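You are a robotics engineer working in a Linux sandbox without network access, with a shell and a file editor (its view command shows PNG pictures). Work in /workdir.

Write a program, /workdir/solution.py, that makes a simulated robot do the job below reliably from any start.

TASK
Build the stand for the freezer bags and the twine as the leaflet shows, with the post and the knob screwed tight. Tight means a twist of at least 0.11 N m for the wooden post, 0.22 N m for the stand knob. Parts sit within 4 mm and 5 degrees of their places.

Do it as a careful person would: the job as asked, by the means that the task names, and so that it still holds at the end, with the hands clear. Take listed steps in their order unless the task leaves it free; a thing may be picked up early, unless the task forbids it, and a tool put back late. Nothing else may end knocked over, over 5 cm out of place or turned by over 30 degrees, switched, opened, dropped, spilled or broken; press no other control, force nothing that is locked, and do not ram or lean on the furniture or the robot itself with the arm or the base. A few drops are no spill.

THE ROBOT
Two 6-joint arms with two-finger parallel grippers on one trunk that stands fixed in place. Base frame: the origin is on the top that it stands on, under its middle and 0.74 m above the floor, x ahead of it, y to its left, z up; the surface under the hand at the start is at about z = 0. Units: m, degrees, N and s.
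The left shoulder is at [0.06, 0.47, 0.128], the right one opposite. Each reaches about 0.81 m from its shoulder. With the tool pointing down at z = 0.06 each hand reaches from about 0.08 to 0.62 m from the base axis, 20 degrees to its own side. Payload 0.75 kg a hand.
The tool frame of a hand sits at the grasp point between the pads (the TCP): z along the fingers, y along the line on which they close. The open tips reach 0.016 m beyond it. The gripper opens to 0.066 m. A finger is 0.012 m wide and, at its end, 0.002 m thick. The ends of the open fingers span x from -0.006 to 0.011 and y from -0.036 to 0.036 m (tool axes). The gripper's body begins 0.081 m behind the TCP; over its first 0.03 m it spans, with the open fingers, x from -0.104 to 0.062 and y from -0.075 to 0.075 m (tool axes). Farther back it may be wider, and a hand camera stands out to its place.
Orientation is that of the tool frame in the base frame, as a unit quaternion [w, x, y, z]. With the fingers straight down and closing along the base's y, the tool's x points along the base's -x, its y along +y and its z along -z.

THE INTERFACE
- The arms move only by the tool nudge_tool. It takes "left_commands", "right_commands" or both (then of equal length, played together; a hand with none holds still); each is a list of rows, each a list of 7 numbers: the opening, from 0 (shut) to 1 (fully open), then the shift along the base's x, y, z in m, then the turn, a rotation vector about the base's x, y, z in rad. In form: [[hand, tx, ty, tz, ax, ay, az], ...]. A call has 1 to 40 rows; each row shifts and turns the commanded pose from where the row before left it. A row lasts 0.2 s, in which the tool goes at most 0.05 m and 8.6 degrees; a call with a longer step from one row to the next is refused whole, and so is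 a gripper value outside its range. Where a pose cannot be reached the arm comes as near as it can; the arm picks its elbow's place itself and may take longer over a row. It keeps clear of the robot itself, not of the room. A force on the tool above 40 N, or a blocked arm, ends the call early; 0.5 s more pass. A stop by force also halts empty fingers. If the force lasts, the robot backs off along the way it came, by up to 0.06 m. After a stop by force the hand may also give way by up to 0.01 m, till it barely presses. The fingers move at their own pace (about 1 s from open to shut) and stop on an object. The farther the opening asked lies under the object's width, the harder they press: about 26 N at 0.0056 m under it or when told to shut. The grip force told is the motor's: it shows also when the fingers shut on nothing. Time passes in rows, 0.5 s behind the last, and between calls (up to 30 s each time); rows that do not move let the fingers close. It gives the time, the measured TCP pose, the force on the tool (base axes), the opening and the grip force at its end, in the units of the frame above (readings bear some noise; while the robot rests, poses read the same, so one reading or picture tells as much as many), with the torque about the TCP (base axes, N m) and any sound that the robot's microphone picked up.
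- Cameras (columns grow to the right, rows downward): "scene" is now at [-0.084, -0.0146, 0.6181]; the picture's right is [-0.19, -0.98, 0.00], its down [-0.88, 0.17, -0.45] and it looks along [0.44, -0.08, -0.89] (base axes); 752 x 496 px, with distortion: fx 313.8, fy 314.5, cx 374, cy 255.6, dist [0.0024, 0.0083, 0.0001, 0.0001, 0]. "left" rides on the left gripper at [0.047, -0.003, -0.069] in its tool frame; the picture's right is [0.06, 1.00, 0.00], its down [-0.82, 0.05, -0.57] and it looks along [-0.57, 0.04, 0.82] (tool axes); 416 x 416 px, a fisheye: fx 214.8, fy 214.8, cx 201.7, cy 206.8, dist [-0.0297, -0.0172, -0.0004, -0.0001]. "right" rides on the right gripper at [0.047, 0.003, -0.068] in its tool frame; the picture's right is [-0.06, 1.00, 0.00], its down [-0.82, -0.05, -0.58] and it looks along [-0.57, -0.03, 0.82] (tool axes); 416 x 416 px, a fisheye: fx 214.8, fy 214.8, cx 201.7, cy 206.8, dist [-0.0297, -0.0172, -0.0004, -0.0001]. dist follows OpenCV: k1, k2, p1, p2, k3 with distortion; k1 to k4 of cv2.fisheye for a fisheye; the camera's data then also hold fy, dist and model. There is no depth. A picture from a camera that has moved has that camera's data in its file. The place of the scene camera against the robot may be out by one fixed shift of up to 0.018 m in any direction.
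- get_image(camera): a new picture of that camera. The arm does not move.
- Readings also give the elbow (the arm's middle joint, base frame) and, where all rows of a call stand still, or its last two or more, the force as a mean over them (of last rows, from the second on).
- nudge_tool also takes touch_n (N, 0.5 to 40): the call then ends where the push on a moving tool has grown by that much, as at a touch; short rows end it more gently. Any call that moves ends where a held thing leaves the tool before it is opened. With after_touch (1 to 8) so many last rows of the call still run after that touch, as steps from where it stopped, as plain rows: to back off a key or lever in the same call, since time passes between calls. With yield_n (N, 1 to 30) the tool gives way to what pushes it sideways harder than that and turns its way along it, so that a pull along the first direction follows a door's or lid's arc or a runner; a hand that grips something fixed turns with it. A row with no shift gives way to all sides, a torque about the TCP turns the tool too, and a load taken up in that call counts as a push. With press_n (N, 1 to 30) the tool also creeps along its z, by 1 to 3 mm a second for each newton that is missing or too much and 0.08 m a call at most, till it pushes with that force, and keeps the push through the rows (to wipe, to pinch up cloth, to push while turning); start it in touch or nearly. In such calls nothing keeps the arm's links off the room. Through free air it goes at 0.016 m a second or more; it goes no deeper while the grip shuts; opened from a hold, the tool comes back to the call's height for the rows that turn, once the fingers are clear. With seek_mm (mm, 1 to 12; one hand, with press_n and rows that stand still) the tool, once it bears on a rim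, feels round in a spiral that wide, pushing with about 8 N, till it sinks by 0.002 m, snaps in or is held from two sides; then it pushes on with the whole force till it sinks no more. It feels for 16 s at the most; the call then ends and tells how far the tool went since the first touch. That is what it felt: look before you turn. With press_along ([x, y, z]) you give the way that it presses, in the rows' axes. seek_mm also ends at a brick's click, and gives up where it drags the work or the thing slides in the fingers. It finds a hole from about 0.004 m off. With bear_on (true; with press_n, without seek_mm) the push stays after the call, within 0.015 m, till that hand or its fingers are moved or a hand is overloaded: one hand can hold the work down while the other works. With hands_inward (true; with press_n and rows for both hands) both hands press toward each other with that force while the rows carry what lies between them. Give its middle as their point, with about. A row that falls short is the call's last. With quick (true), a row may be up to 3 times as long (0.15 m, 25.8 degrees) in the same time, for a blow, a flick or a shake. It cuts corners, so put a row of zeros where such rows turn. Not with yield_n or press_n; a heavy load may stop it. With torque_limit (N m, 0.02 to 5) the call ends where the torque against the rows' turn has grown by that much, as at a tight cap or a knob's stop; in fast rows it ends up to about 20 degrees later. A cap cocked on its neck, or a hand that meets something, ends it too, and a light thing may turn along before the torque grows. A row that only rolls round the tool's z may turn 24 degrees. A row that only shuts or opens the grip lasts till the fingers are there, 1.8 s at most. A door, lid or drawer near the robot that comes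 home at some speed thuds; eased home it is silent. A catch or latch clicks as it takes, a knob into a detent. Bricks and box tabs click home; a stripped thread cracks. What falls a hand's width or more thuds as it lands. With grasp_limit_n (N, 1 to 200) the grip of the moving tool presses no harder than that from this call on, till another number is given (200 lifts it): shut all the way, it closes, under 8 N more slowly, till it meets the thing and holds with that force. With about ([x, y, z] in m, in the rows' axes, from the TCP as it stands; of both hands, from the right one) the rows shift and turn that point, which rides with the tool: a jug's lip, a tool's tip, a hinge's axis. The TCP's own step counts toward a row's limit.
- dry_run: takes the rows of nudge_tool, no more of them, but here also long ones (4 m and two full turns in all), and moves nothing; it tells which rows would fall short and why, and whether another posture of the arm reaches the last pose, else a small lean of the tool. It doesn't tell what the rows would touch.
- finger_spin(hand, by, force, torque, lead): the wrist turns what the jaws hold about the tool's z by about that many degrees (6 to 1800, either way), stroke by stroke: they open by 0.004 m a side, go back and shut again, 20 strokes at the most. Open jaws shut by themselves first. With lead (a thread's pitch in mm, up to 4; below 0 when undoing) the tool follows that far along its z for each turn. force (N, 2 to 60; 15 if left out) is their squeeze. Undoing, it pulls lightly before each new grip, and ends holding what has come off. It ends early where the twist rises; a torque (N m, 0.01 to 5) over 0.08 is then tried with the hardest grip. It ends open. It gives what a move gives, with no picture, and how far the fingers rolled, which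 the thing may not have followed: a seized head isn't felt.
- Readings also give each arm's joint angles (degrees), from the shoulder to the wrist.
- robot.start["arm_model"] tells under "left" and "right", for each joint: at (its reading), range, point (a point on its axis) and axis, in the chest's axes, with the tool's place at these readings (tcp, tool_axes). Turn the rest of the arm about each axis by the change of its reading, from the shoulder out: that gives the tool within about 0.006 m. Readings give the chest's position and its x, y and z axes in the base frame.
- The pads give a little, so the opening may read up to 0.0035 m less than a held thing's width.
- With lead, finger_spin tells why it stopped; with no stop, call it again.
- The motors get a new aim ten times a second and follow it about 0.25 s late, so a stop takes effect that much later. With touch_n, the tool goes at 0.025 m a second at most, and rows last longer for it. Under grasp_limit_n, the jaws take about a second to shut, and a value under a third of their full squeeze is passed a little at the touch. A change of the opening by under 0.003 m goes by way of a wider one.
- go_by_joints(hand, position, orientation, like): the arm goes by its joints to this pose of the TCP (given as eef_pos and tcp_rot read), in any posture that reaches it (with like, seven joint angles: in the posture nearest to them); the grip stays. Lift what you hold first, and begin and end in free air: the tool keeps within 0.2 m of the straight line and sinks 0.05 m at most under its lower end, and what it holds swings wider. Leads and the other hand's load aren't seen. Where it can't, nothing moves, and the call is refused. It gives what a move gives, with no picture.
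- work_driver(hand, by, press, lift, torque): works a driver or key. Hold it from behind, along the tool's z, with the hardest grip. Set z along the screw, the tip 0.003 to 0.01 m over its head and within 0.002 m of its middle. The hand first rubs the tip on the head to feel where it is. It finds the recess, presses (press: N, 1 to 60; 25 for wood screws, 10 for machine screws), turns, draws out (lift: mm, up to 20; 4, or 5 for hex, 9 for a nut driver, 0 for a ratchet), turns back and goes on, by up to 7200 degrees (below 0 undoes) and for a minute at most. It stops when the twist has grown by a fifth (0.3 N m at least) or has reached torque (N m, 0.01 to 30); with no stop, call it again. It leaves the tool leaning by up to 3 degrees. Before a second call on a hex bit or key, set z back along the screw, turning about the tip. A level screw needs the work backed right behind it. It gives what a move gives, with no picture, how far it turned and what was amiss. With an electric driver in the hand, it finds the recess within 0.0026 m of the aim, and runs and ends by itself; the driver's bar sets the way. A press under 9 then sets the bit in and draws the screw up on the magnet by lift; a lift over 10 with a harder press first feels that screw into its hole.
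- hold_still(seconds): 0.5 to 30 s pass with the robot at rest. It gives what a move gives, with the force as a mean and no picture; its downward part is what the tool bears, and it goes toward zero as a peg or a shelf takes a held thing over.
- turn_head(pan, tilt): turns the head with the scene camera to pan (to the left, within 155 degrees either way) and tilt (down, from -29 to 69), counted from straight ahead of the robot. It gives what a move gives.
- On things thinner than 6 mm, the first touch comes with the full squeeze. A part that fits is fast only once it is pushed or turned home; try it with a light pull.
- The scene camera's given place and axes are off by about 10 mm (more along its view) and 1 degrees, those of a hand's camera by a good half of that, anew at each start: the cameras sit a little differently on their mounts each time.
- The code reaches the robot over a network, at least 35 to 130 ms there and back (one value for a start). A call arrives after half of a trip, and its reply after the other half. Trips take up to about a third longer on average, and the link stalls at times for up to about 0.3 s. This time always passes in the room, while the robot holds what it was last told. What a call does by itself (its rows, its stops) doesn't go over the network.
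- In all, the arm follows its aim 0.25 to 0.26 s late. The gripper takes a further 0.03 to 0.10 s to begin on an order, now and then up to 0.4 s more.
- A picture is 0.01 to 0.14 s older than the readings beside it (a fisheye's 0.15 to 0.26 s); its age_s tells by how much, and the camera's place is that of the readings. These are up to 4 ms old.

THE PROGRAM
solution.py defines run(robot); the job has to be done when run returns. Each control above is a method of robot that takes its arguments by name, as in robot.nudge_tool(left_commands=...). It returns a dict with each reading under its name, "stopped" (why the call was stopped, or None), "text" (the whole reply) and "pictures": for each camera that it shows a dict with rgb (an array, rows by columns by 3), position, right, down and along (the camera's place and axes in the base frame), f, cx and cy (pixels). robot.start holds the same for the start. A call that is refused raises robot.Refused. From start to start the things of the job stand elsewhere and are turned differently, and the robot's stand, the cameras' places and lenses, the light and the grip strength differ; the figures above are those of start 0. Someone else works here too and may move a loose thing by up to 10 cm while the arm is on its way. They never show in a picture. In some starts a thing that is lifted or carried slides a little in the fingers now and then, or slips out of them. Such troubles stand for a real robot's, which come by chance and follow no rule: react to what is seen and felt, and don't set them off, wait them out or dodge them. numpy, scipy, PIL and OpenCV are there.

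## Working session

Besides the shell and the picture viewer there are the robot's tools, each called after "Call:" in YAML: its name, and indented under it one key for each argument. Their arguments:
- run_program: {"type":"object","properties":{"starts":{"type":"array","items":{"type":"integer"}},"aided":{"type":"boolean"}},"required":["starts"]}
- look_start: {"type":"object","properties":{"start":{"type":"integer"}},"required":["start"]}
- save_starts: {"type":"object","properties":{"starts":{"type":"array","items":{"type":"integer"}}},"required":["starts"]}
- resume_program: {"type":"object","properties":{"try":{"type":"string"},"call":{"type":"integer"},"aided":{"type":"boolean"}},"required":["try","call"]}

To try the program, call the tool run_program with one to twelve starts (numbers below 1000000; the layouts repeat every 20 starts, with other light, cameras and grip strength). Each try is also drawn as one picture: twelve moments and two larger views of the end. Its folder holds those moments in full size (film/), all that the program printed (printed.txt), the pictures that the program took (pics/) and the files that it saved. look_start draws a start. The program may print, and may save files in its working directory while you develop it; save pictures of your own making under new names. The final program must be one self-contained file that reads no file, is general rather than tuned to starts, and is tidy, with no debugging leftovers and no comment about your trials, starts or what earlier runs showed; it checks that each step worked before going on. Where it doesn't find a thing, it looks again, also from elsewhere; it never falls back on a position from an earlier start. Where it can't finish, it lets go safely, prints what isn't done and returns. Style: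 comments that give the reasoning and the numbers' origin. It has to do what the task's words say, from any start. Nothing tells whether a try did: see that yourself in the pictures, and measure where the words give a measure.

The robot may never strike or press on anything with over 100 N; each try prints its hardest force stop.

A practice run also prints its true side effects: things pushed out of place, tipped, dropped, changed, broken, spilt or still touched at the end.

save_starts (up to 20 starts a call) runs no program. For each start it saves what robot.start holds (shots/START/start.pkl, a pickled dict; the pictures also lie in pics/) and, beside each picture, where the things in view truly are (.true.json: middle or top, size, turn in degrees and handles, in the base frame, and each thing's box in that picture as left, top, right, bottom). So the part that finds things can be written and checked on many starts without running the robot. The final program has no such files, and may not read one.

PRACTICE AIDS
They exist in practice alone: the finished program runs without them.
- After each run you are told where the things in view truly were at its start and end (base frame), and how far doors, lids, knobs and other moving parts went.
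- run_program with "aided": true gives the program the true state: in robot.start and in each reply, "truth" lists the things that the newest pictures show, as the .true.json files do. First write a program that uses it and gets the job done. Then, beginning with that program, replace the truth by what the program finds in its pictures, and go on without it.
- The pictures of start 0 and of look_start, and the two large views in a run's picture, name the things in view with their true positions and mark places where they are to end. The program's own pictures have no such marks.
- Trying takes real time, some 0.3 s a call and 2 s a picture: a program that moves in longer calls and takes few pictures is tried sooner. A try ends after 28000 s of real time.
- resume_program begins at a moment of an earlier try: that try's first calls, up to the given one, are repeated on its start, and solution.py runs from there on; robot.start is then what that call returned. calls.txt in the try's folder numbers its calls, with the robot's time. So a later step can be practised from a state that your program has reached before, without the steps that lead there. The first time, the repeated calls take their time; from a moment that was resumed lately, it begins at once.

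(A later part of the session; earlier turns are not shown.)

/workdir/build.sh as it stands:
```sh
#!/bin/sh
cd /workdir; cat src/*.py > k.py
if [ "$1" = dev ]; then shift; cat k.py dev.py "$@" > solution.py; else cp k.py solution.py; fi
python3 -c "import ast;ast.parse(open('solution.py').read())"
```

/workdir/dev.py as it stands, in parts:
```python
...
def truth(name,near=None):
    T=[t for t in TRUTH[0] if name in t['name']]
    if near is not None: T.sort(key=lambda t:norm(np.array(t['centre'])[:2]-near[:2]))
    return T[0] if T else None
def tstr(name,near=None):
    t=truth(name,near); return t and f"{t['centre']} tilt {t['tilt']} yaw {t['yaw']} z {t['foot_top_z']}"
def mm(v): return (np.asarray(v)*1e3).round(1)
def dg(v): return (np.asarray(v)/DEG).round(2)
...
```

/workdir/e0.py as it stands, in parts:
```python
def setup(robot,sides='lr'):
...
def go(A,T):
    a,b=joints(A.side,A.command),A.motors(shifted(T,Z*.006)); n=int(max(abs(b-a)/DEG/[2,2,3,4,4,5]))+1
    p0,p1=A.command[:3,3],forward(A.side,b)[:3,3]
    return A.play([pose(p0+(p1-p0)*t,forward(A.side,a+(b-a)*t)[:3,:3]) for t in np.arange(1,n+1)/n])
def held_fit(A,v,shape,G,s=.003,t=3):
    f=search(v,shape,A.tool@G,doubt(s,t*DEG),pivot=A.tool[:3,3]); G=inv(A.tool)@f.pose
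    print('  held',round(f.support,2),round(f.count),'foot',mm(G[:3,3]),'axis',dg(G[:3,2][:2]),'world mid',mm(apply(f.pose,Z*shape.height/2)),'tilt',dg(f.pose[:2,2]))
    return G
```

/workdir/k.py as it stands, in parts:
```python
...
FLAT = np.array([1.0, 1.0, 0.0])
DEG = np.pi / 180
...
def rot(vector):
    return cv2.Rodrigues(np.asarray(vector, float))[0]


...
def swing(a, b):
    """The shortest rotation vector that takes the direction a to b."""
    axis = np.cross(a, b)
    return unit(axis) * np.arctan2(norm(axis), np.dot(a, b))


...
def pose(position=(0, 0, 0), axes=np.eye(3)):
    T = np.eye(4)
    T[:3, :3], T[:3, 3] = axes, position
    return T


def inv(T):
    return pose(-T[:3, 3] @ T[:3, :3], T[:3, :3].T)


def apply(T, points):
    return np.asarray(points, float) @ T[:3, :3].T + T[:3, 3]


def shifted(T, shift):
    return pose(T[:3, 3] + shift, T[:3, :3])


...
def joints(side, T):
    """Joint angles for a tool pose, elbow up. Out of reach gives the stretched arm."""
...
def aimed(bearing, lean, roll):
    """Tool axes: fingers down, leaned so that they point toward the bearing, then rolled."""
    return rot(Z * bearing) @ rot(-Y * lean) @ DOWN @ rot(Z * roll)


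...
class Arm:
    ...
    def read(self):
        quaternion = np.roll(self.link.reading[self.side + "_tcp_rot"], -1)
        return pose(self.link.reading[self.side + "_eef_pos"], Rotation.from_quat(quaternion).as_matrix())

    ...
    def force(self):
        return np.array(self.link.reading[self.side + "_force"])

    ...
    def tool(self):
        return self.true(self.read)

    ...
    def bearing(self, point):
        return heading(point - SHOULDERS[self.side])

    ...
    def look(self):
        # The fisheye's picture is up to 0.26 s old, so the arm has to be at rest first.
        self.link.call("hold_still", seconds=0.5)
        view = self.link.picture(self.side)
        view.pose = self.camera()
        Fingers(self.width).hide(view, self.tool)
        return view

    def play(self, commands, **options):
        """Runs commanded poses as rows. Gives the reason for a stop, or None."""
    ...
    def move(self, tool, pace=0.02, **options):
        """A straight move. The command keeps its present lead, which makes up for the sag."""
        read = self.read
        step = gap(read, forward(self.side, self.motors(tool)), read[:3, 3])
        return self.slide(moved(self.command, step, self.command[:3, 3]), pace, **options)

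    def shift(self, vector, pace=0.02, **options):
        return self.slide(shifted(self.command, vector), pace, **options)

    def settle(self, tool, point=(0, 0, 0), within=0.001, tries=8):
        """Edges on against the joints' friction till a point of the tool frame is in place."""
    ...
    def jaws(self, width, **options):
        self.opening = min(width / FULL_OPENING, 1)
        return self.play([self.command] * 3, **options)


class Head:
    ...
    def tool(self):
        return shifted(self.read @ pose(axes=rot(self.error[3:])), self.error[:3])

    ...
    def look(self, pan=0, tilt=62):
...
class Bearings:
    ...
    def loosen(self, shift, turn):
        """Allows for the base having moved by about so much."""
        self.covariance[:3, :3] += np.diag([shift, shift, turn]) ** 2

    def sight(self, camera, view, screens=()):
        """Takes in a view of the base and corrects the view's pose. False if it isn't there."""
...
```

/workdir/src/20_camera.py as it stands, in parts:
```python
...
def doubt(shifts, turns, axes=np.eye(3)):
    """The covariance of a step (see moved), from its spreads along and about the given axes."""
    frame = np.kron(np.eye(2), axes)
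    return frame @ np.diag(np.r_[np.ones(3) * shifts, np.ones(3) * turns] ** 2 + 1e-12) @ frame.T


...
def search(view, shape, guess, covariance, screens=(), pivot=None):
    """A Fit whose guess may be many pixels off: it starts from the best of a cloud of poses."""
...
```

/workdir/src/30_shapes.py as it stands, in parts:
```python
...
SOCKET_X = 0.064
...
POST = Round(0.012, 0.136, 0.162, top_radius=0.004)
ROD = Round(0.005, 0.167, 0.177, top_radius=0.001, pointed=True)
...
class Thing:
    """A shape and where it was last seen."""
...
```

```bash
cd /workdir && cat src/50_robot.py; cat dev.py e0.py e.py mont.py
```

```text
# ---------------------------------------------------------------- the robot


class Trouble(Exception):
    """A step did not work out."""


class Link:
    """The robot's controls, and its newest readings."""

    def __init__(self, robot):
        self.robot, self.reading = robot, robot.start

    def call(self, control, **arguments):
        try:
            reply = getattr(self.robot, control)(**arguments)
        except self.robot.Refused as refusal:
            raise Trouble(f"the robot refused {control}: {refusal}") from refusal
        if "left_eef_pos" in reply:
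            self.reading = reply
        return reply

    def picture(self, camera):
        return View(self.call("get_image", camera=camera)["pictures"][camera])


FULL_OPENING = 0.066


class Arm:
    """One arm. Its poses are true ones: the readings, corrected by what its camera has shown."""

    # The motors' readings are off by an angle at each joint (most at the wrist) and a shift.
    SPREAD = np.r_[np.array([1, 0.5, 0.3, 3, 1.8, 1.8]) * DEG, 0.006, 0.004, 0.003]

    def __init__(self, link, side):
        self.link, self.side = link, side
        self.mount = MOUNTS[side]
        self.error = np.zeros(9)
        self.trim = np.eye(4)  # what the last sight of the base showed beyond that error
        self.command = self.read
        self.opening = min(self.width / FULL_OPENING, 1)

    @property
    def read(self):
        quaternion = np.roll(self.link.reading[self.side + "_tcp_rot"], -1)
        return pose(self.link.reading[self.side + "_eef_pos"], Rotation.from_quat(quaternion).as_matrix())

    @property
    def width(self):
        return self.link.reading[self.side + "_grip_width"]

    @property
    def force(self):
        return np.array(self.link.reading[self.side + "_force"])

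    @property
    def tool(self):
        return self.true(self.read)

    def true(self, read):
        return shifted(forward(self.side, joints(self.side, read) + self.error[:6]), self.error[6:]) @ self.trim

    def motors(self, tool):
        """The joint readings at which the tool truly has this pose."""
        return joints(self.side, shifted(tool @ inv(self.trim), -self.error[6:])) - self.error[:6]

    def bearing(self, point):
        return heading(point - SHOULDERS[self.side])

    def sensitivity(self, pivot):
        """How the camera's pose, as a step about the pivot, changes with the error."""
        _, axes, points = chain(self.side, joints(self.side, self.read) + self.error[:6])
        return np.block([[np.cross(axes, pivot - points).T, np.eye(3)], [axes.T, np.zeros((3, 3))]])

    def camera(self):
        return self.tool @ self.mount

    def look(self):
        # The fisheye's picture is up to 0.26 s old, so the arm has to be at rest first.
        self.link.call("hold_still", seconds=0.5)
        view = self.link.picture(self.side)
        view.pose = self.camera()
        Fingers(self.width).hide(view, self.tool)
        return view

    def play(self, commands, **options):
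        """Runs commanded poses as rows. Gives the reason for a stop, or None."""
        for first in range(0, len(commands), 40):
            rows = []
            for command in commands[first:first + 40]:
                rows.append([float(self.opening), *gap(self.command, command, self.command[:3, 3]).tolist()])
                self.command = command
            stopped = self.link.call("nudge_tool", **{self.side + "_commands": rows}, **options)["stopped"]
            if stopped or "press_n" in options:
                self.command = self.read
            if stopped:
                return stopped
        return None

    def slide(self, target, pace=0.02, **options):
        """Takes the command straight to a pose, pace (m) a row."""
        origin = self.command[:3, 3]
        step = gap(self.command, target, origin)
        count = int(max(norm(step[:3]) / pace, norm(step[3:]) / (7 * DEG))) + 1
        return self.play([moved(self.command, step * (k + 1) / count, origin) for k in range(count)], **options)

    def move(self, tool, pace=0.02, **options):
        """A straight move. The command keeps its present lead, which makes up for the sag."""
        read = self.read
        step = gap(read, forward(self.side, self.motors(tool)), read[:3, 3])
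        return self.slide(moved(self.command, step, self.command[:3, 3]), pace, **options)

    def shift(self, vector, pace=0.02, **options):
        return self.slide(shifted(self.command, vector), pace, **options)

    def settle(self, tool, point=(0, 0, 0), within=0.001, tries=8):
        """Edges on against the joints' friction till a point of the tool frame is in place."""
        for _ in range(tries):
            pivot = apply(self.tool, point)
            step = gap(self.tool, tool, pivot)
            if norm(step[:3] * [1, 1, 0.5]) < within and norm(step[3:]) < 0.4 * DEG + 4 * within:
                return True
            self.slide(moved(self.command, 0.8 * step, pivot), 0.01)
        return False

    def jaws(self, width, **options):
        self.opening = min(width / FULL_OPENING, 1)
        return self.play([self.command] * 3, **options)


class Head:
    """The scene camera. Its error is a shift, and a turn about its own axes."""

    SPREAD = np.r_[[0.013] * 3, [1 * DEG] * 3]

    def __init__(self, link):
        self.link = link
        self.error = np.zeros(6)
        self.trim = np.eye(4)
        self.read = None

    @property
    def tool(self):
        return shifted(self.read @ pose(axes=rot(self.error[3:])), self.error[:3])

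    def camera(self):
        return self.tool

    def sensitivity(self, pivot):
        axes = self.read[:3, :3]
        return np.block([[np.eye(3), np.cross(axes.T, pivot - self.read[:3, 3]).T], [np.zeros((3, 3)), axes]])

    def look(self, pan=0, tilt=62):
        if norm(np.subtract(self.link.reading["head pan, tilt"], [pan, tilt])) > 1:
            self.link.call("turn_head", pan=pan, tilt=tilt)
            self.link.call("hold_still", seconds=0.5)
        view = self.link.picture("scene")
        self.read = view.pose
        view.pose = self.camera()
        return view


class Bearings:
    """A Kalman filter over the marble base's place and the errors of all three cameras.

    The base is large, sharp-edged and level, so each sight of it says where a camera truly is."""

    def __init__(self, base, cameras):
        self.base, self.cameras = base, cameras
        self.covariance = np.diag(np.concatenate([np.zeros(3)] + [c.SPREAD for c in cameras]) ** 2)
        ends = 3 + np.cumsum([len(c.SPREAD) for c in cameras])
        self.slots = {c: slice(end - len(c.SPREAD), end) for c, end in zip(cameras, ends)}
        self.loosen(0.03, 5 * DEG)

    def loosen(self, shift, turn):
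        """Allows for the base having moved by about so much."""
        self.covariance[:3, :3] += np.diag([shift, shift, turn]) ** 2

    def sight(self, camera, view, screens=()):
        """Takes in a view of the base and corrects the view's pose. False if it isn't there."""
        camera.trim = np.eye(4)
        view.pose = camera.camera()
        pivot = self.base.foot.copy()
        H = np.zeros((6, len(self.covariance)))
        H[[0, 1, 5], [0, 1, 2]] = 1
        H[:, self.slots[camera]] = -camera.sensitivity(pivot)
        # What the error model leaves over: 0.7 mm and 0.25 degrees at the tool.
        lever = np.eye(6)
        lever[:3, 3:] = np.cross(np.eye(3), pivot - camera.tool[:3, 3]).T
        jitter = lever @ doubt(0.0007, 0.25 * DEG) @ lever.T
        expected = H @ self.covariance @ H.T + jitter
        fit = search(view, BASE, self.base.pose, expected, screens)
        if fit.support < 0.6 or fit.count < 35:
            return False
        noise = np.linalg.inv(fit.information + 1e-3 * fit.prior)
        measured = noise @ (fit.information + fit.prior) @ fit.step
        gain = self.covariance @ H.T @ np.linalg.inv(expected + noise)
        change = gain @ measured
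        self.covariance -= gain @ H @ self.covariance
        self.base.pose = moved(self.base.pose, H[:, :3] @ change[:3], pivot)
        for other, slot in self.slots.items():
            other.error += change[slot]
        seen_from = self.base.pose @ inv(fit.pose) @ view.pose
        camera.trim = inv(camera.tool) @ seen_from @ inv(camera.camera()) @ camera.tool
        view.pose = seen_from
        return True



# ======== dev hooks
import sys, pickle, time, traceback
np.set_printoptions(precision=4,suppress=True,linewidth=170)
LOG=[]; TRUTH=[None]
_call=Link.call
def _c(self,control,**kw):
    r=_call(self,control,**kw); self.n=getattr(self,'n',0)+1
    if r.get('truth'): TRUTH[0]=r['truth']
    if r.get('stopped'): print(f'   [{self.n}] stopped:',r['stopped'][:200])
    for k in r:
        if not k.startswith(('left_','right_','chest','head p')) and k not in('t','stopped','text','truth','pictures','taken') and 'joints allow' not in k: print(f'   [{self.n}]',k,':',r[k])
    if control=='get_image':
        LOG.append(dict(cam=kw['camera'],tag=f'c{self.n}',pic=r['pictures'][kw['camera']],r={k:v for k,v in self.reading.items() if k not in('pictures','text','truth')},truth=r.get('truth'),fits=[]))
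    return r
Link.call=_c
def truth(name,near=None):
    T=[t for t in TRUTH[0] if name in t['name']]
    if near is not None: T.sort(key=lambda t:norm(np.array(t['centre'])[:2]-near[:2]))
    return T[0] if T else None
def tstr(name,near=None):
    t=truth(name,near); return t and f"{t['centre']} tilt {t['tilt']} yaw {t['yaw']} z {t['foot_top_z']}"
def mm(v): return (np.asarray(v)*1e3).round(1)
def dg(v): return (np.asarray(v)/DEG).round(2)
def run(robot):
    so=sys.stdout; sys.stdout=open('out.txt','w',buffering=1)
    try:
        TRUTH[0]=robot.start.get('truth'); experiment(robot)
    except Exception: traceback.print_exc(file=sys.stdout); print('CRASH',file=so)
    finally: pickle.dump(LOG,open('log.pkl','wb')); sys.stdout=so
def setup(robot,sides='lr'):
    link=Link(robot); L,R,H=Arm(link,'left'),Arm(link,'right'),Head(link)
    T0={n:truth(n) for n in ['marble','wooden post','yoke','knob','spool','roll']}; T0['rods']=[t for t in TRUTH[0] if 'rod' in t['name']]
    t=T0['marble']; base=Thing('base',BASE,pose(np.array(t['centre'])*FLAT,rot(Z*t['yaw']*DEG))); B=base.foot.copy()
    K=Bearings(base,[L,R,H]); K.covariance[:3,:3]=np.diag([.0003,.0003,.005])**2
    for A in (L,R):
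        A.command[:3,:3]=DOWN
        A.mount,s=find_mount(View(robot.start['pictures'][A.side]),A.side,A.width); print('mount',s)
        A.home=pose([.28,.42 if A is L else -.42,.28],DOWN); go(A,A.home)
    for A in [a for a in (R,L) if a.side[0] in sides]:
        d=(B-SHOULDERS[A.side])*FLAT; C=B-unit(d)*max(0,norm(d)-.5)
        go(A,pose(C+Z*.23,aimed(A.bearing(B),0,0)))
        for z,roll in ((.17,0),(.17,-90),(.17,90),(.11,0)):
            go(A,pose(C+Z*z,aimed(A.bearing(B),0,roll*DEG)))
            t=time.time(); print(K.sight(A,A.look()),dg(A.error[:6]),mm(A.error[6:]),mm(A.trim[:3,3]),dg(rotvec(A.trim[:3,:3])),time.time()-t)
        go(A,pose(C+Z*.23,aimed(A.bearing(B),0,0)))
        if A is R: go(A,A.home)
    return link,L,R,H,K,base,T0
def go(A,T):
    a,b=joints(A.side,A.command),A.motors(shifted(T,Z*.006)); n=int(max(abs(b-a)/DEG/[2,2,3,4,4,5]))+1
    p0,p1=A.command[:3,3],forward(A.side,b)[:3,3]
    return A.play([pose(p0+(p1-p0)*t,forward(A.side,a+(b-a)*t)[:3,:3]) for t in np.arange(1,n+1)/n])
def held_fit(A,v,shape,G,s=.003,t=3):
    f=search(v,shape,A.tool@G,doubt(s,t*DEG),pivot=A.tool[:3,3]); G=inv(A.tool)@f.pose
    print('  held',round(f.support,2),round(f.count),'foot',mm(G[:3,3]),'axis',dg(G[:3,2][:2]),'world mid',mm(apply(f.pose,Z*shape.height/2)),'tilt',dg(f.pose[:2,2]))
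    return G
def experiment(robot):
    link,L,R,H,K,base,T0=setup(robot); B=base.foot
    P=pose(np.array(T0['wooden post']['centre'])*FLAT+Z*.004); az=L.bearing(P[:3,3])
    T=pose(P[:3,3]+Z*.12,aimed(az,0,0))
    go(L,shifted(T,Z*.11)); L.move(shifted(T,Z*.06)); L.settle(shifted(T,Z*.06))
    v=L.look(); f=search(v,POST,P,doubt([.004,.004,.001],.5*DEG)); print('post',f.support,mm(f.pose[:3,3]),dg(f.pose[:2,2]),tstr('wooden post'))
    T[:3,3]=apply(f.pose,Z*.12)
    L.move(T); print(L.settle(T),mm(L.tool[:3,3]-T[:3,3])); v=L.look(); G=held_fit(L,v,POST,inv(L.tool)@f.pose)
    L.jaws(0); print('w',L.width,link.reading['left_gripper_force'],tstr('wooden post')); G=held_fit(L,L.look(),POST,G)
    L.move(shifted(T,Z*.06),.008); G=held_fit(L,L.look(),POST,G); print(tstr('wooden post'))
    go(R,pose(B+[0.03,-.13,.17],aimed(R.bearing(B),0,0))); 
    goal=pose(B+Z*(STUD_TOP+.015)); Q=aimed(L.bearing(B),0,0)
    def tool_for(z):
        Rr=rot(swing(Q@G[:3,2],Z))@Q; return pose(base.foot+Z*z-Rr@G[:3,3],Rr)
    go(L,tool_for(.065))
    for i in range(3):
        print(L.settle(tool_for(.046),G[:3,3],.0006),link.n)
        v=L.look(); print(K.sight(L,v,[Thing('',POST,L.tool@G)]),mm(L.trim[:3,3]),dg(rotvec(L.trim[:3,:3]))); G=held_fit(L,v,POST,G,.001,1); print(tstr('wooden post'),'foot',mm((L.tool@G)[:3,3]-base.foot))
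    R.look()
    for i in range(12):
        L.shift(-Z*.002); print(mm((L.tool@G)[:3,3]-base.foot),L.force,tstr('wooden post'))
    R.look(); G=held_fit(L,L.look(),POST,G)
    print('calls',link.n)
    for i in range(4):
        r=link.call('finger_spin',hand='left',by=900,lead=1.25,force=20,torque=.15); print(mm(L.tool[:3,3]-base.foot),L.width,L.force,tstr('wooden post')); L.look(); print(r['t'])
    print(r['text']); R.look()
import sys,pickle,cv2,numpy as np,glob
def mont(ims,cols,out='v/a.png'):
    h=max(i.shape[0] for i in ims); w=max(i.shape[1] for i in ims)
    rows=(len(ims)+cols-1)//cols; M=np.zeros((rows*h,cols*w,3),np.uint8)
    for k,i in enumerate(ims): M[k//cols*h:k//cols*h+i.shape[0],k%cols*w:k%cols*w+i.shape[1]]=i
    cv2.imwrite(out,M[...,::-1])
def load(run): return pickle.load(open(glob.glob(f'runs/{run}/log.pkl')[0],'rb'))
def big(a,s,txt=''):
    a=cv2.resize(np.ascontiguousarray(a),None,fx=s,fy=s,interpolation=cv2.INTER_CUBIC if s>1 else cv2.INTER_AREA)
    cv2.putText(a,txt,(3,14),0,0.5,(255,255,0),1); return a
if __name__=='__main__':
    log=load(sys.argv[1]); s=float(sys.argv[2]); cols=int(sys.argv[3])
    idx=[int(a) for a in sys.argv[4:]] or range(len(log))
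    ims=[]
    for i in idx:
        a=log[i]['pic']['rgb']
        if a.shape[1]>416: a=a[:416,168:584]
        ims.append(big(a,s,f"{i} {log[i]['cam']} {log[i]['tag']}"))
    mont(ims,cols)
```

View /workdir/start0/pics/000_scene.png

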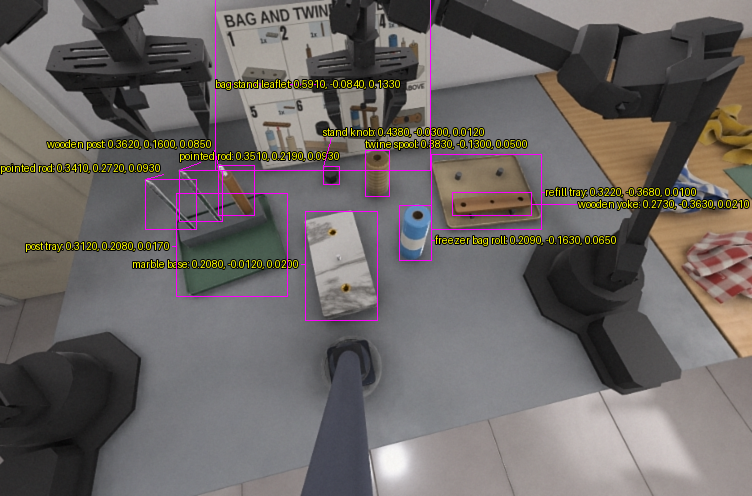

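```bash
cd /workdir && cat shots/0/pics/*scene*.true.json | head -c 3500; ls shots/0 shots/0/pics; cat runs/008_start0/out.txt | grep -v "stops so far" | head -60
```

```text
{"time_s": 0.0, "things": [{"name": "marble base", "centre": [0.208, -0.012, 0.02], "size": [0.216, 0.104, 0.04], "yaw": -177.0, "tilt": 0, "foot_top_z": [0.0, 0.04], "box": [305, 211, 377, 320]}, {"name": "pointed rod", "centre": [0.341, 0.272, 0.093], "size": [0.01, 0.01, 0.177], "yaw": -80.0, "tilt": 0, "foot_top_z": [0.004, 0.181], "box": [145, 179, 196, 229]}, {"name": "pointed rod", "centre": [0.351, 0.219, 0.093], "size": [0.01, 0.01, 0.177], "yaw": -80.0, "tilt": 0, "foot_top_z": [0.004, 0.181], "box": [179, 170, 222, 221]}, {"name": "freezer bag roll", "centre": [0.209, -0.163, 0.065], "size": [0.046, 0.046, 0.13], "yaw": -21.0, "tilt": 0, "foot_top_z": [0.0, 0.13], "box": [399, 205, 431, 260]}, {"name": "twine spool", "centre": [0.383, -0.13, 0.05], "size": [0.05, 0.05, 0.1], "yaw": -17.0, "tilt": 0, "foot_top_z": [0.0, 0.1], "box": [365, 150, 389, 196]}, {"name": "wooden yoke", "centre": [0.273, -0.363, 0.021], "size": [0.168, 0.036, 0.01], "yaw": -96.0, "tilt": 0, "foot_top_z": [0.016, 0.026], "box": [452, 192, 531, 215]}, {"name": "wooden post", "centre": [0.362, 0.16, 0.085], "size": [0.024, 0.024, 0.162], "yaw": 100.0, "tilt": 0, "foot_top_z": [0.004, 0.166], "box": [218, 165, 254, 215]}, {"name": "stand knob", "centre": [0.438, -0.03, 0.012], "size": [0.036, 0.036, 0.024], "yaw": 102.0, "tilt": 0, "foot_top_z": [0.0, 0.024], "box": [323, 166, 339, 184]}, {"name": "post tray", "centre": [0.312, 0.208, 0.017], "size": [0.2, 0.19, 0.034], "yaw": -80.0, "tilt": 0, "foot_top_z": [0.0, 0.034], "box": [176, 193, 287, 296]}, {"name": "bag stand leaflet", "centre": [0.591, -0.084, 0.133], "size":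 [0.42, 0.193, 0.265], "yaw": -91.0, "tilt": 0, "foot_top_z": [0.0, 0.265], "box": [215, -1, 430, 170]}, {"name": "refill tray", "centre": [0.322, -0.368, 0.01], "size": [0.21, 0.19, 0.02], "yaw": -96.0, "tilt": 0, "foot_top_z": [0.0, 0.02], "box": [431, 154, 541, 229]}]}shots/0:
pics
start.pkl

shots/0/pics:
000_left.json
000_left.png
000_left.true.json
000_right.json
000_right.png
000_right.true.json
000_scene.json
000_scene.png
000_scene.true.json
mount 0.9420940454492016
mount 0.9463524735633863
True [-0.69 -0.32 -0.04  3.8  -0.59 -2.03] [ 3.5 -3.1  0.5] [ 0.5 -0.2 -0.2] [-0.08  0.04 -0.05] 2.1749725341796875
True [-0.7  -0.33 -0.04  3.72 -0.63 -2.02] [ 3.4 -3.5  0.4] [ 0.3  0.1 -0.1] [-0.01  0.1   0.02] 2.3342318534851074
True [-0.65 -0.35 -0.04  3.66 -0.74 -1.98] [ 3.  -4.   0.3] [ 0.4 -0.1 -0. ] [-0.08  0.02 -0.04] 1.7618002891540527
True [-0.63 -0.33 -0.02  3.66 -0.76 -1.98] [ 3.  -4.1  0.5] [ 0.2  0.3 -0.1] [-0.07  0.04 -0.07] 1.7199208736419678
True [0.15 0.06 0.03 1.63 0.23 0.74] [ 0.6  1.5 -0.5] [-0.1  0.1 -0.2] [-0.01 -0.03  0.02] 1.9658334255218506
True [-0.05  0.07  0.03  1.96  0.11  0.34] [-0.7  1.5 -0.6] [ 0.5 -0.1 -0. ] [ 0.05  0.06 -0.04] 1.9045116901397705
True [-0.12  0.1   0.03  2.15  0.21  0.26] [-0.7  0.6 -0.4] [ 0.2  0.4 -0.1] [-0.06  0.18 -0.03] 2.5906412601470947
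True [-0.12  0.1   0.05  2.16  0.09  0.27] [-1.1  1.1 -0.2] [ 0.2 -0.3 -0.2] [ 0.02 -0.04  0.05] 1.8656835556030273
post 0.7874621304598721 [361.1 161.3   4. ] [0.42 0.67] [0.362, 0.16, 0.085] tilt 0 yaw 100.0 z [0.004, 0.166]
True [-0.   0.2 -0.5]
  held 0.82 54 foot [ -1.2  -0.6 116.6] axis [0.8  0.77] world mid [362.1 163.5  87.5] tilt [0.01 0.94]
w 0.0226 26.3 [0.361, 0.16, 0.085] tilt 0 yaw 100.0 z [0.004, 0.166]
  held 0.71 30 foot [ -1.3  -0.8 114.7] axis [0.94 0.51] world mid [361.5 163.4  88. ] tilt [-0.18  0.82]
  held 0.92 40 foot [ -1.2  -1.3 116.3] axis [0.07 0.84] world mid [361.7 162.9 134.8] tilt [ 1.87 -0.76]
[0.362, 0.16, 0.133] tilt 1 yaw 101.0 z [0.052, 0.215]
   [55] left hand out of reach, approached as far as the arm can : row 14 (row 14: the arm would meet the other arm; short by 0.015 m and 2.0 degrees)
   [56] left hand out of reach, approached as far as the arm can : row 1 (row 1: the arm would meet the other arm; short by 0.008 m and 1.0 degrees)
   [57] left hand out of reach, approached as far as the arm can : row 1 (row 1: the arm would meet the other arm; short by 0.01 m and 2.0 degrees)
   [58] left hand out of reach, approached as far as the arm can : row 1 (row 1: the arm would meet the other arm; short by 0.01 m and 2.0 degrees)
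   [59] left hand out of reach, approached as far as the arm can : row 1 (row 1: the arm would meet the other arm; short by 0.01 m and 2.0 degrees)
   [61] stopped: stopped in row 1 (left hand): the arm was blocked (hand on the other arm); the commanded pose is now the measured one
   [61] stopped in row 1 (left hand) : the arm was blocked (hand on the other arm); the commanded pose is now the measured one
   [62] left hand out of reach, approached as far as the arm can : row 5 (row 5: the arm would meet the other arm; short by 0.01 m and 2.0 degrees)
   [63] left hand out of reach, approached as far as the arm can : row 1 (row 1: the arm would meet the other arm; short by 0.01 m and 2.0 degrees)
False 63
True [0.4 0.2 0.2] [-0.03  0.16  0.05]
  held 0.93 41 foot [ -4.5  -0.4 116.6] axis [1.63 0.29] world mid [244.7  20.1 137.5] tilt [-1.96  1.51]
[0.244, 0.019, 0.138] tilt 3 yaw 81.0 z [0.056, 0.219] foot [39.5 29.9 56.6]
   [66] left hand out of reach, approached as far as the arm can : row 1 (row 1: the arm would meet the other arm; short by 0.009 m and 2.0 degrees)
   [67] left hand out of reach, approached as far as the arm can : row 1 (row 1: the arm would meet the other arm; short by 0.009 m and 2.0 degrees)
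   [68] left hand out of reach, approached as far as the arm can : row 1 (row 1: the arm would meet the other arm; short by 0.009 m and 2.0 degrees)
   [69] left hand out of reach, approached as far as the arm can : row 1 (row 1: the arm would meet the other arm; short by 0.009 m and 2.0 degrees)
   [70] left hand out of reach, approached as far as the arm can : row 1 (row 1: the arm would meet the other arm; short by 0.01 m and 2.0 degrees)
   [71] left hand out of reach, approached as far as the arm can : row 1 (row 1: the arm would meet the other arm; short by 0.01 m and 2.0 degrees)
   [72] left hand out of reach, approached as far as the arm can : row 1 (row 1: the arm would meet the other arm; short by 0.009 m and 2.0 degrees)
   [73] left hand out of reach, approached as far as the arm can : row 1 (row 1: the arm would meet the other arm; short by 0.01 m and 2.0 degrees)
False 73
True [0.1 0.1 0.1] [-0.01  0.05  0.05]
  held 0.91 39 foot [ -4.7  -0.5 116.6] axis [1.68 0.32] world mid [244.7  19.4 137.2] tilt [-1.93  1.52]
[0.244, 0.018, 0.137] tilt 3 yaw 81.0 z [0.056, 0.219] foot [39.5 29.3 56.3]
   [76] left hand out of reach, approached as far as the arm can : row 1 (row 1: the arm would meet the other arm; short by 0.01 m and 2.0 degrees)
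   [77] left hand out of reach, approached as far as the arm can : row 1 (row 1: the arm would meet the other arm; short by 0.009 m and 2.0 degrees)
   [78] left hand out of reach, approached as far as the arm can : row 1 (row 1: the arm would meet the other arm; short by 0.01 m and 2.0 degrees)
   [79] left hand out of reach, approached as far as the arm can : row 1 (row 1: the arm would meet the other arm; short by 0.008 m and 1.0 degrees)
   [83] left hand out of reach, approached as far as the arm can : row 1 (row 1: the arm would meet the other arm; short by 0.006 m and 0.0 degrees)
False 83
True [0.3 0.2 0.2] [-0.03  0.14 -0.12]
  held 0.98 42 foot [ -4.6  -0.4 116.5] axis [1.74 0.3 ] world mid [225.6  20.  130.9] tilt [-0.19 -0.57]
[0.225, 0.019, 0.131] tilt 1 yaw 71.0 z [0.05, 0.212] foot [17.8 32.8 49.9]
[17.5 32.2 49.4] [ 9.3 19.   0.8] [0.225, 0.019, 0.131] tilt 1 yaw 71.0 z [0.05, 0.212]
[17.9 31.2 49.3] [11.9 15.8  3.1] [0.225, 0.018, 0.131] tilt 1 yaw 71.0 z [0.05, 0.212]
[19.  29.4 48.2] [12.  11.9  7.3] [0.226, 0.016, 0.13] tilt 1 yaw 71.0 z [0.049, 0.211]
[19.  29.3 48. ] [11.8 11.   5.8] [0.226, 0.016, 0.13] tilt 1 yaw 71.0 z [0.048, 0.211]
[18.9 29.2 47.8] [12.  11.8  4.9] [0.226, 0.016, 0.129] tilt 1 yaw 71.0 z [0.048, 0.211]
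[18.8 29.  47.7] [12.1 11.5  5.1] [0.226, 0.016, 0.129] tilt 1 yaw 71.0 z [0.048, 0.211]
[18.5 28.9 47.9] [11.5 11.1  5.7] [0.226, 0.016, 0.129] tilt 1 yaw 71.0 z [0.048, 0.21]
[18.5 28.9 47.8] [11.7 11.   5.6] [0.226, 0.016, 0.129] tilt 1 yaw 71.0 z [0.048, 0.21]
[18.4 28.9 47.7] [11.6 11.8  4.3] [0.226, 0.016, 0.129] tilt 1 yaw 71.0 z [0.048, 0.21]
```

```bash
cd /workdir && python3 - <<'E'
s=open('dev.py').read()
s=s.replace("'taken') and","'taken','stops so far') and not k.startswith('stopped') and")
open('dev.py','w').write(s)
s=open('e.py').read()
s=s.replace("go(R,pose(B+[0.03,-.13,.17],aimed(R.bearing(B),0,0))); ","go(R,pose([.33,-.19,.24],aimed(R.bearing(B)+.5,.6,0)));  go(R,pose([.32,-.15,.16],aimed(R.bearing(B)+.9,.6,0))); ")
open('e.py','w').write(s)
E
./build.sh dev e0.py e.py
```

```text
(no output)
```

Call:
run_program:
  starts: [0]
  aided: true

```text
start 0: the program ran to its end; ended at 388 s after 102 calls; force stops 0; side effects: none; picture: runs/009_start0/film.png
truly, at the start (base frame, m): marble base middle [0.208, -0.012, 0.02], turned -177.0 degrees; pointed rod middle [0.341, 0.272, 0.093], turned -80.0 degrees; pointed rod middle [0.351, 0.219, 0.093], turned -80.0 degrees; freezer bag roll middle [0.209, -0.163, 0.065], turned -21.0 degrees; twine spool middle [0.383, -0.13, 0.05], turned -17.0 degrees; wooden yoke middle [0.273, -0.363, 0.021], turned -96.0 degrees; wooden post middle [0.362, 0.16, 0.085], turned 100.0 degrees; stand knob middle [0.438, -0.03, 0.012], turned 102.0 degrees; post tray middle [0.312, 0.208, 0.017], turned -80.0 degrees; bag stand leaflet middle [0.591, -0.084, 0.133], turned -91.0 degrees; refill tray middle [0.322, -0.368, 0.01], turned -96.0 degrees
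truly, at the end (base frame, m): marble base middle [0.208, -0.012, 0.02], turned -177.0 degrees; pointed rod middle [0.341, 0.272, 0.093], turned -80.0 degrees; pointed rod middle [0.351, 0.219, 0.093], turned -80.0 degrees; freezer bag roll middle [0.209, -0.163, 0.065], turned -21.0 degrees; twine spool middle [0.383, -0.13, 0.05], turned -17.0 degrees; wooden yoke middle [0.273, -0.363, 0.021], turned -96.0 degrees; wooden post middle [0.208, -0.012, 0.107], turned 73.0 degrees; stand knob middle [0.438, -0.03, 0.012], turned 102.0 degrees; refill tray middle [0.322, -0.368, 0.01], turned -96.0 degrees; post tray middle [0.312, 0.208, 0.017], turned -80.0 degrees; bag stand leaflet middle [0.591, -0.084, 0.133], turned -91.0 degrees
```

```bash
cd /workdir && tail -n +11 runs/009_start0/out.txt | cut -c1-260; python3 mont.py 009_start0 0.8 4 12 14 15 16 17 18 21 22
```

```text
post 0.791539713719508 [361.4 161.2   4.7] [0.21 0.21] [0.362, 0.16, 0.085] tilt 0 yaw 100.0 z [0.004, 0.166]
True [ 0.7 -0.5 -0.3]
  held 0.82 53 foot [ -0.1   0.1 118.6] axis [0.67 0.4 ] world mid [362.5 162.   86.8] tilt [-0.15  0.76]
w 0.0226 26.0 [0.362, 0.16, 0.085] tilt 0 yaw 100.0 z [0.004, 0.166]
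  held 0.78 35 foot [  0.2  -0.4 117. ] axis [1.58 0.05] world mid [361.  162.4  88.4] tilt [-1.04  1.17]
  held 0.9 42 foot [  2.4  -1.  117.2] axis [-1.2  0.9] world mid [361.7 162.4 135.6] tilt [ 2.61 -1.38]
[0.361, 0.161, 0.132] tilt 1 yaw 101.0 z [0.051, 0.214]
False 59
True [ 0.1 -0.1 -0.1] [-0.04  0.05  0.11]
  held 0.91 41 foot [  0.5  -1.  117.2] axis [-0.32  0.92] world mid [208.5 -13.8 127.6] tilt [-0.28  0.84]
[0.208, -0.013, 0.126] tilt 2 yaw 74.0 z [0.044, 0.207] foot [ 0.9 -3.1 46.6]
True 63
True [-0.  -0.  -0.2] [-0.06  0.07  0.07]
  held 0.96 43 foot [  0.2  -0.6 118.8] axis [0.28 0.49] world mid [207.9 -11.2 126.2] tilt [-0.73  0.65]
[0.207, -0.011, 0.126] tilt 2 yaw 74.0 z [0.044, 0.207] foot [ 0.9 -0.1 45.2]
True 68
True [ 0.   0.2 -0.2] [0.04 0.07 0.04]
  held 0.89 40 foot [  0.2  -0.5 118.9] axis [0.29 0.34] world mid [208.1 -12.1 126.7] tilt [ 0.04 -0.11]
[0.207, -0.012, 0.127] tilt 1 yaw 73.0 z [0.045, 0.208] foot [ 0.1 -0.  45.7]
[ 0.5 -0.6 45.7] [0.2 0.5 0.1] [0.207, -0.012, 0.127] tilt 1 yaw 73.0 z [0.045, 0.208]
[ 1.  -1.9 45.3] [ 0.2 -1.6  1.8] [0.208, -0.013, 0.126] tilt 1 yaw 73.0 z [0.045, 0.207]
[ 1.1 -1.3 43.1] [-0.7  1.7  1.2] [0.208, -0.013, 0.124] tilt 1 yaw 73.0 z [0.043, 0.205]
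[ 1.3 -1.4 40. ] [ 0.2 -2.5  2.9] [0.208, -0.013, 0.121] tilt 1 yaw 73.0 z [0.039, 0.202]
[ 1.1 -2.2 39.1] [ 0.3 -2.3  3. ] [0.208, -0.013, 0.12] tilt 0 yaw 73.0 z [0.039, 0.201]
[ 1.5 -1.7 35.5] [-0.3 -0.5  1. ] [0.208, -0.013, 0.116] tilt 1 yaw 73.0 z [0.035, 0.197]
[ 0.9 -0.4 31.5] [ 0.4 -1.6  7.3] [0.208, -0.012, 0.112] tilt 0 yaw 73.0 z [0.031, 0.193]
[ 0.9 -0.5 31.4] [ 0.9 -2.   9.9] [0.208, -0.012, 0.112] tilt 0 yaw 73.0 z [0.031, 0.193]
[ 1.2 -1.  31.4] [ 0.5 -4.2 11.5] [0.208, -0.012, 0.112] tilt 0 yaw 73.0 z [0.031, 0.193]
[ 1.2 -1.  31.4] [-0.8  0.6  9.4] [0.208, -0.012, 0.112] tilt 0 yaw 73.0 z [0.031, 0.193]
[ 1.2 -1.  31.4] [-0.4  0.5 13. ] [0.208, -0.012, 0.112] tilt 0 yaw 73.0 z [0.031, 0.193]
[ 1.4 -1.5 31.4] [-0.7  0.5 13.5] [0.208, -0.012, 0.112] tilt 0 yaw 73.0 z [0.031, 0.193]
  held 0.97 43 foot [ -0.5  -0.8 117.1] axis [1.53 0.44] world mid [208.7 -11.9 114.2] tilt [-0.4  1.8]
calls 88
   [89] fingers rolled : 512.0
   [89] strokes : 6
[ -4.9  -2.9 143.3] 0.066 [ 2.1 -7.2  0.9] [0.208, -0.012, 0.11] tilt 0 yaw -75.0 z [0.029, 0.191]
218.2
   [92] stopped: the arm has no room for the strokes
   [92] fingers rolled : 87.0
   [92] strokes : 4
[  0.9  -0.2 141.4] 0.0229 [-1.6  6.  -0.1] [0.208, -0.012, 0.11] tilt 0 yaw -161.0 z [0.029, 0.191]
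263.1
   [95] fingers rolled : 539.0
   [95] strokes : 8
[  0.7  -0.2 131.4] 0.036 [ 1.7 -4.1  2.2] [0.208, -0.012, 0.108] tilt 0 yaw 23.0 z [0.027, 0.189]
329.4
   [98] stopped: the twist at the wrist rose to the torque asked for
   [98] fingers rolled : 307.0
   [98] strokes : 7
[  0.5   0.8 124.9] 0.036 [-2.1  5.3 -1.6] [0.208, -0.012, 0.107] tilt 0 yaw 73.0 z [0.026, 0.188]
385.9
t: 385.9
left_eef_pos: [0.2036, -0.0132, 0.1262]
left_tcp_rot: [-0.003, 0.999, -0.047, -0.018]
left_force: [-2.1, 5.3, -1.6]
left_mean force: [-1.77, 5.19, -2.11]
left_wrist_torque: [-0.14, -0.02, -0.01]
left_grip_width: 0.036
left_gripper_force: 0.0
left_joint angles: [72.7, 31.9, 0.0, 63.0, 1.8, 86.1, -112.8]
left_elbow: [0.1221, 0.2709, 0.351]
right_eef_pos: [0.3145, -0.155, 0.1551]
right_tcp_rot: [-0.102, 0.846, -0.459, -0.249]
right_force: [0.1, -0.3, 1.1]
right_mean force: [-0.01, 0.04, 0.0]
right_wrist_torque: [-0.03, -0.03, -0.01]
right_grip_width: 0.066
right_gripper_force: 0.0
right_joint angles: [36.3, 9.8, 0.0, 97.2, 32.1, 77.0, -95.3]
right_elbow: [0.148, -0.405, 0.4141]
chest position: [-0.0001, -0.0001, 0.1281]
chest axes: [[1.0, 0.0, 0.0], [0.0, 1.0, 0.0], [0.0, 0.0, 1.0]]
head pan, tilt: [-10.8, 63.4]
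fingers rolled: 307.0
strokes: 7
stopped: the twist at the wrist rose to the torque asked for
```

View /workdir/v/a.png

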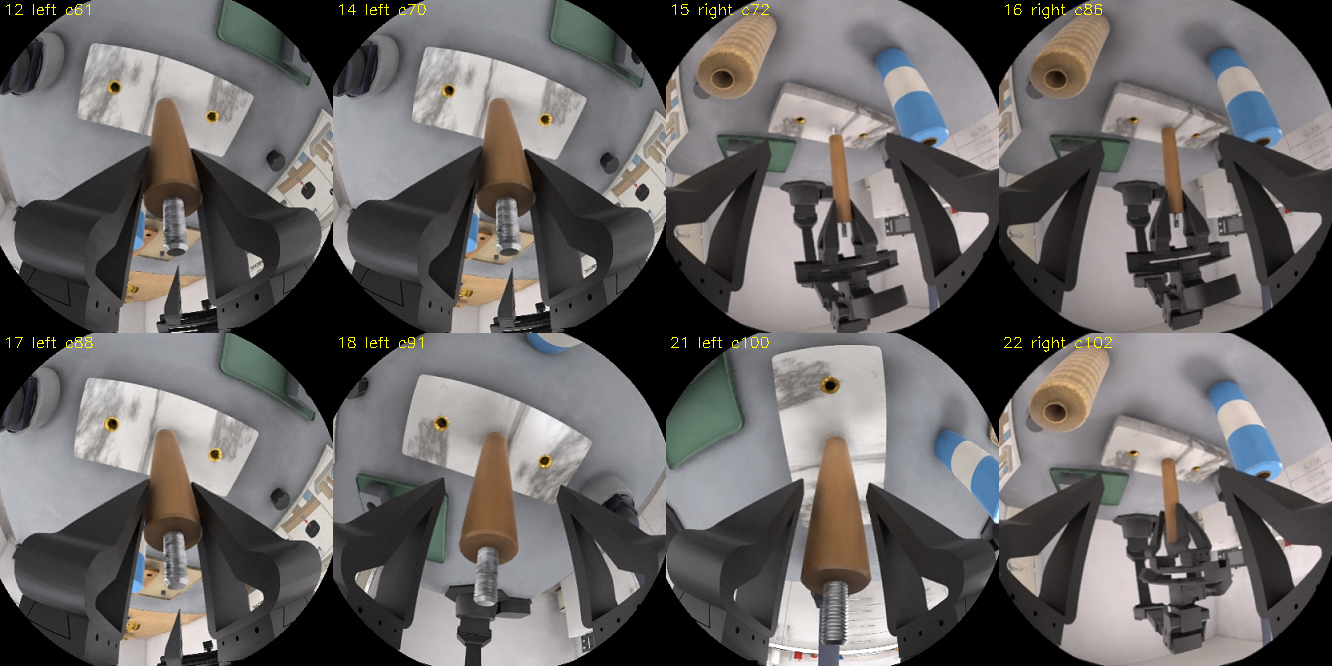

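```bash
cd /workdir && cat >> e0.py <<'E'
def pick(A,shape,P,h,axes,name,lift=.05,open_=.066):
    T=pose(P[:3,3]+Z*h,axes); up=shape.height-h+.03
    A.jaws(open_)
    go(A,shifted(T,Z*(up+.03))); A.move(shifted(T,Z*up)); A.settle(shifted(T,Z*up),within=.002)
    v=A.look(); f=search(v,shape,P,doubt([.002,.002,.001],.3*DEG)); print(name,'seen',f.support,mm(f.pose[:3,3]),dg(f.pose[:2,2]),tstr(name,P[:3,3]))
    A.move(T,.01); print(A.settle(T),mm(A.tool[:3,3]-T[:3,3])); G=inv(A.tool)@P; A.look()
    A.jaws(0); print('w',A.width,tstr(name,P[:3,3])); A.look()
    A.move(shifted(T,Z*lift),.008); G=held_fit(A,A.look(),shape,G,.001,2); print(tstr(name,P[:3,3]))
    return G
def tool_for(G,Q,p):
    Rr=rot(swing(Q@G[:3,2],Z))@Q; return pose(p-Rr@G[:3,3],Rr)
E
cat > e.py <<'E'
def experiment(robot):
    link,L,R,H,K,base,T0=setup(robot); B=base.foot
    P=pose(np.array(T0['wooden post']['centre'])*FLAT+Z*.004)
    G=pick(L,POST,P,.12,aimed(L.bearing(P[:3,3]),0,0),'wooden post')
    Q=aimed(L.bearing(B),0,-150*DEG)
    go(L,tool_for(G,Q,B+Z*.06))
    for i in range(2):
        L.settle(tool_for(G,Q,base.foot+Z*.045),G[:3,3],.0008)
        v=L.look(); K.sight(L,v,[Thing('',POST,L.tool@G)]); G=held_fit(L,v,POST,G,.001,1)
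    print(L.shift(-Z*.03,.002,touch_n=5),mm((L.tool@G)[:3,3]-base.foot),L.force,tstr('wooden post'))
    tq=lambda A: round(float(np.array(link.reading[A.side+'_wrist_torque'])@A.read[:3,2]),3)
    def roll(A,a,step=20,**o):
        n=int(abs(a)/step+.999); c=A.command.copy(); return A.play([c@pose(axes=rot(Z*a*DEG*(k+1)/n)) for k in range(n)],**o)
    for s in range(5):
        for k in range(2 if s<4 else 1):
            st=roll(L,150,15,torque_limit=.08); print(s,k,'tq',tq(L),L.force,mm(L.tool[:3,3]-base.foot),tstr('wooden post'),truth('marble')['yaw'],truth('marble')['centre'],link.reading['t'])
            if st: break
        if st or s==4: break
        L.jaws(.04); roll(L,-300); print('free tq',tq(L)); L.settle(pose(base.foot+Z*.145,Q)); L.jaws(0)
    for k in range(30):
        roll(L,5,2.5); print('tq',tq(L),dg(joints('left',L.read)[5]),dg(joints('left',L.command)[5]),truth('wooden post')['yaw'],truth('wooden post')['foot_top_z'],truth('marble')['yaw'])
        if abs(tq(L))>.3: break
    L.jaws(.05); L.shift(Z*.08); L.look(); K.loosen(.002,.02); K.sight(L,L.look(),[Thing('',POST,pose(base.foot+Z*.026))]); print('n',link.n,base.foot,tstr('marble'))
    go(R,pose([.33,-.19,.24],aimed(R.bearing(B)+.5,.6,0)));  go(R,pose([.31,-.17,.17],aimed(R.bearing(B)+.9,.6,0))); R.look()
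    for t,sx in zip(T0['rods'],(-1,1)):
        P=pose(np.array(t['centre'])*FLAT+Z*.004)
        G=pick(L,ROD,P,.145,aimed(L.bearing(P[:3,3]),0,0),'rod',open_=.035)
        S=apply(base.pose,X*sx*SOCKET_X); Q=aimed(L.bearing(B),0,0)
        go(L,tool_for(G,Q,S+[0,.07,.06])); go(L,tool_for(G,Q,S+Z*.045))
        for i in range(2):
            L.settle(tool_for(G,Q,S+Z*.03),G[:3,3],.0008)
            v=L.look(); K.sight(L,v,[Thing('',ROD,L.tool@G),Thing('',POST,pose(base.foot+Z*.026))]); G=held_fit(L,v,ROD,G,.001,1); print(tstr('rod',S),mm(S))
        for i in range(18):
            L.shift(-Z*.002); print(mm((L.tool@G)[:3,3]-S),L.force,tstr('rod',S))
            if L.force[2]>18: break
        L.look(); R.look(); L.command=L.read; L.jaws(.03); L.shift(Z*.08,.01); L.look(); R.look(); print('released',tstr('rod',S),link.n)
E
./build.sh dev e0.py e.py
```

```text
(no output)
```

Call:
run_program:
  starts: [0]
  aided: true

```text
start 0: the program ran to its end; ended at 342 s after 259 calls; force stops 0; side effects: none; picture: runs/010_start0/film.png
truly, at the start (base frame, m): marble base middle [0.208, -0.012, 0.02], turned -177.0 degrees; pointed rod middle [0.341, 0.272, 0.093], turned -80.0 degrees; pointed rod middle [0.351, 0.219, 0.093], turned -80.0 degrees; freezer bag roll middle [0.209, -0.163, 0.065], turned -21.0 degrees; twine spool middle [0.383, -0.13, 0.05], turned -17.0 degrees; wooden yoke middle [0.273, -0.363, 0.021], turned -96.0 degrees; wooden post middle [0.362, 0.16, 0.085], turned 100.0 degrees; stand knob middle [0.438, -0.03, 0.012], turned 102.0 degrees; post tray middle [0.312, 0.208, 0.017], turned -80.0 degrees; bag stand leaflet middle [0.591, -0.084, 0.133], turned -91.0 degrees; refill tray middle [0.322, -0.368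, 0.01], turned -96.0 degrees
truly, at the end (base frame, m): marble base middle [0.208, -0.012, 0.02], turned -177.0 degrees; pointed rod middle [0.272, -0.009, 0.095], turned -116.0 degrees; pointed rod middle [0.144, -0.015, 0.095], turned -110.0 degrees; freezer bag roll middle [0.209, -0.163, 0.065], turned -21.0 degrees; twine spool middle [0.383, -0.13, 0.05], turned -17.0 degrees; wooden yoke middle [0.273, -0.363, 0.021], turned -96.0 degrees; wooden post middle [0.3, -0.031, 0.038], turned -100.0 degrees; stand knob middle [0.438, -0.03, 0.012], turned 102.0 degrees; refill tray middle [0.322, -0.368, 0.01], turned -96.0 degrees; bag stand leaflet middle [0.591, -0.084, 0.133], turned -91.0 degrees; post tray middle [0.312, 0.208, 0.017], turned -80.0 degrees
```

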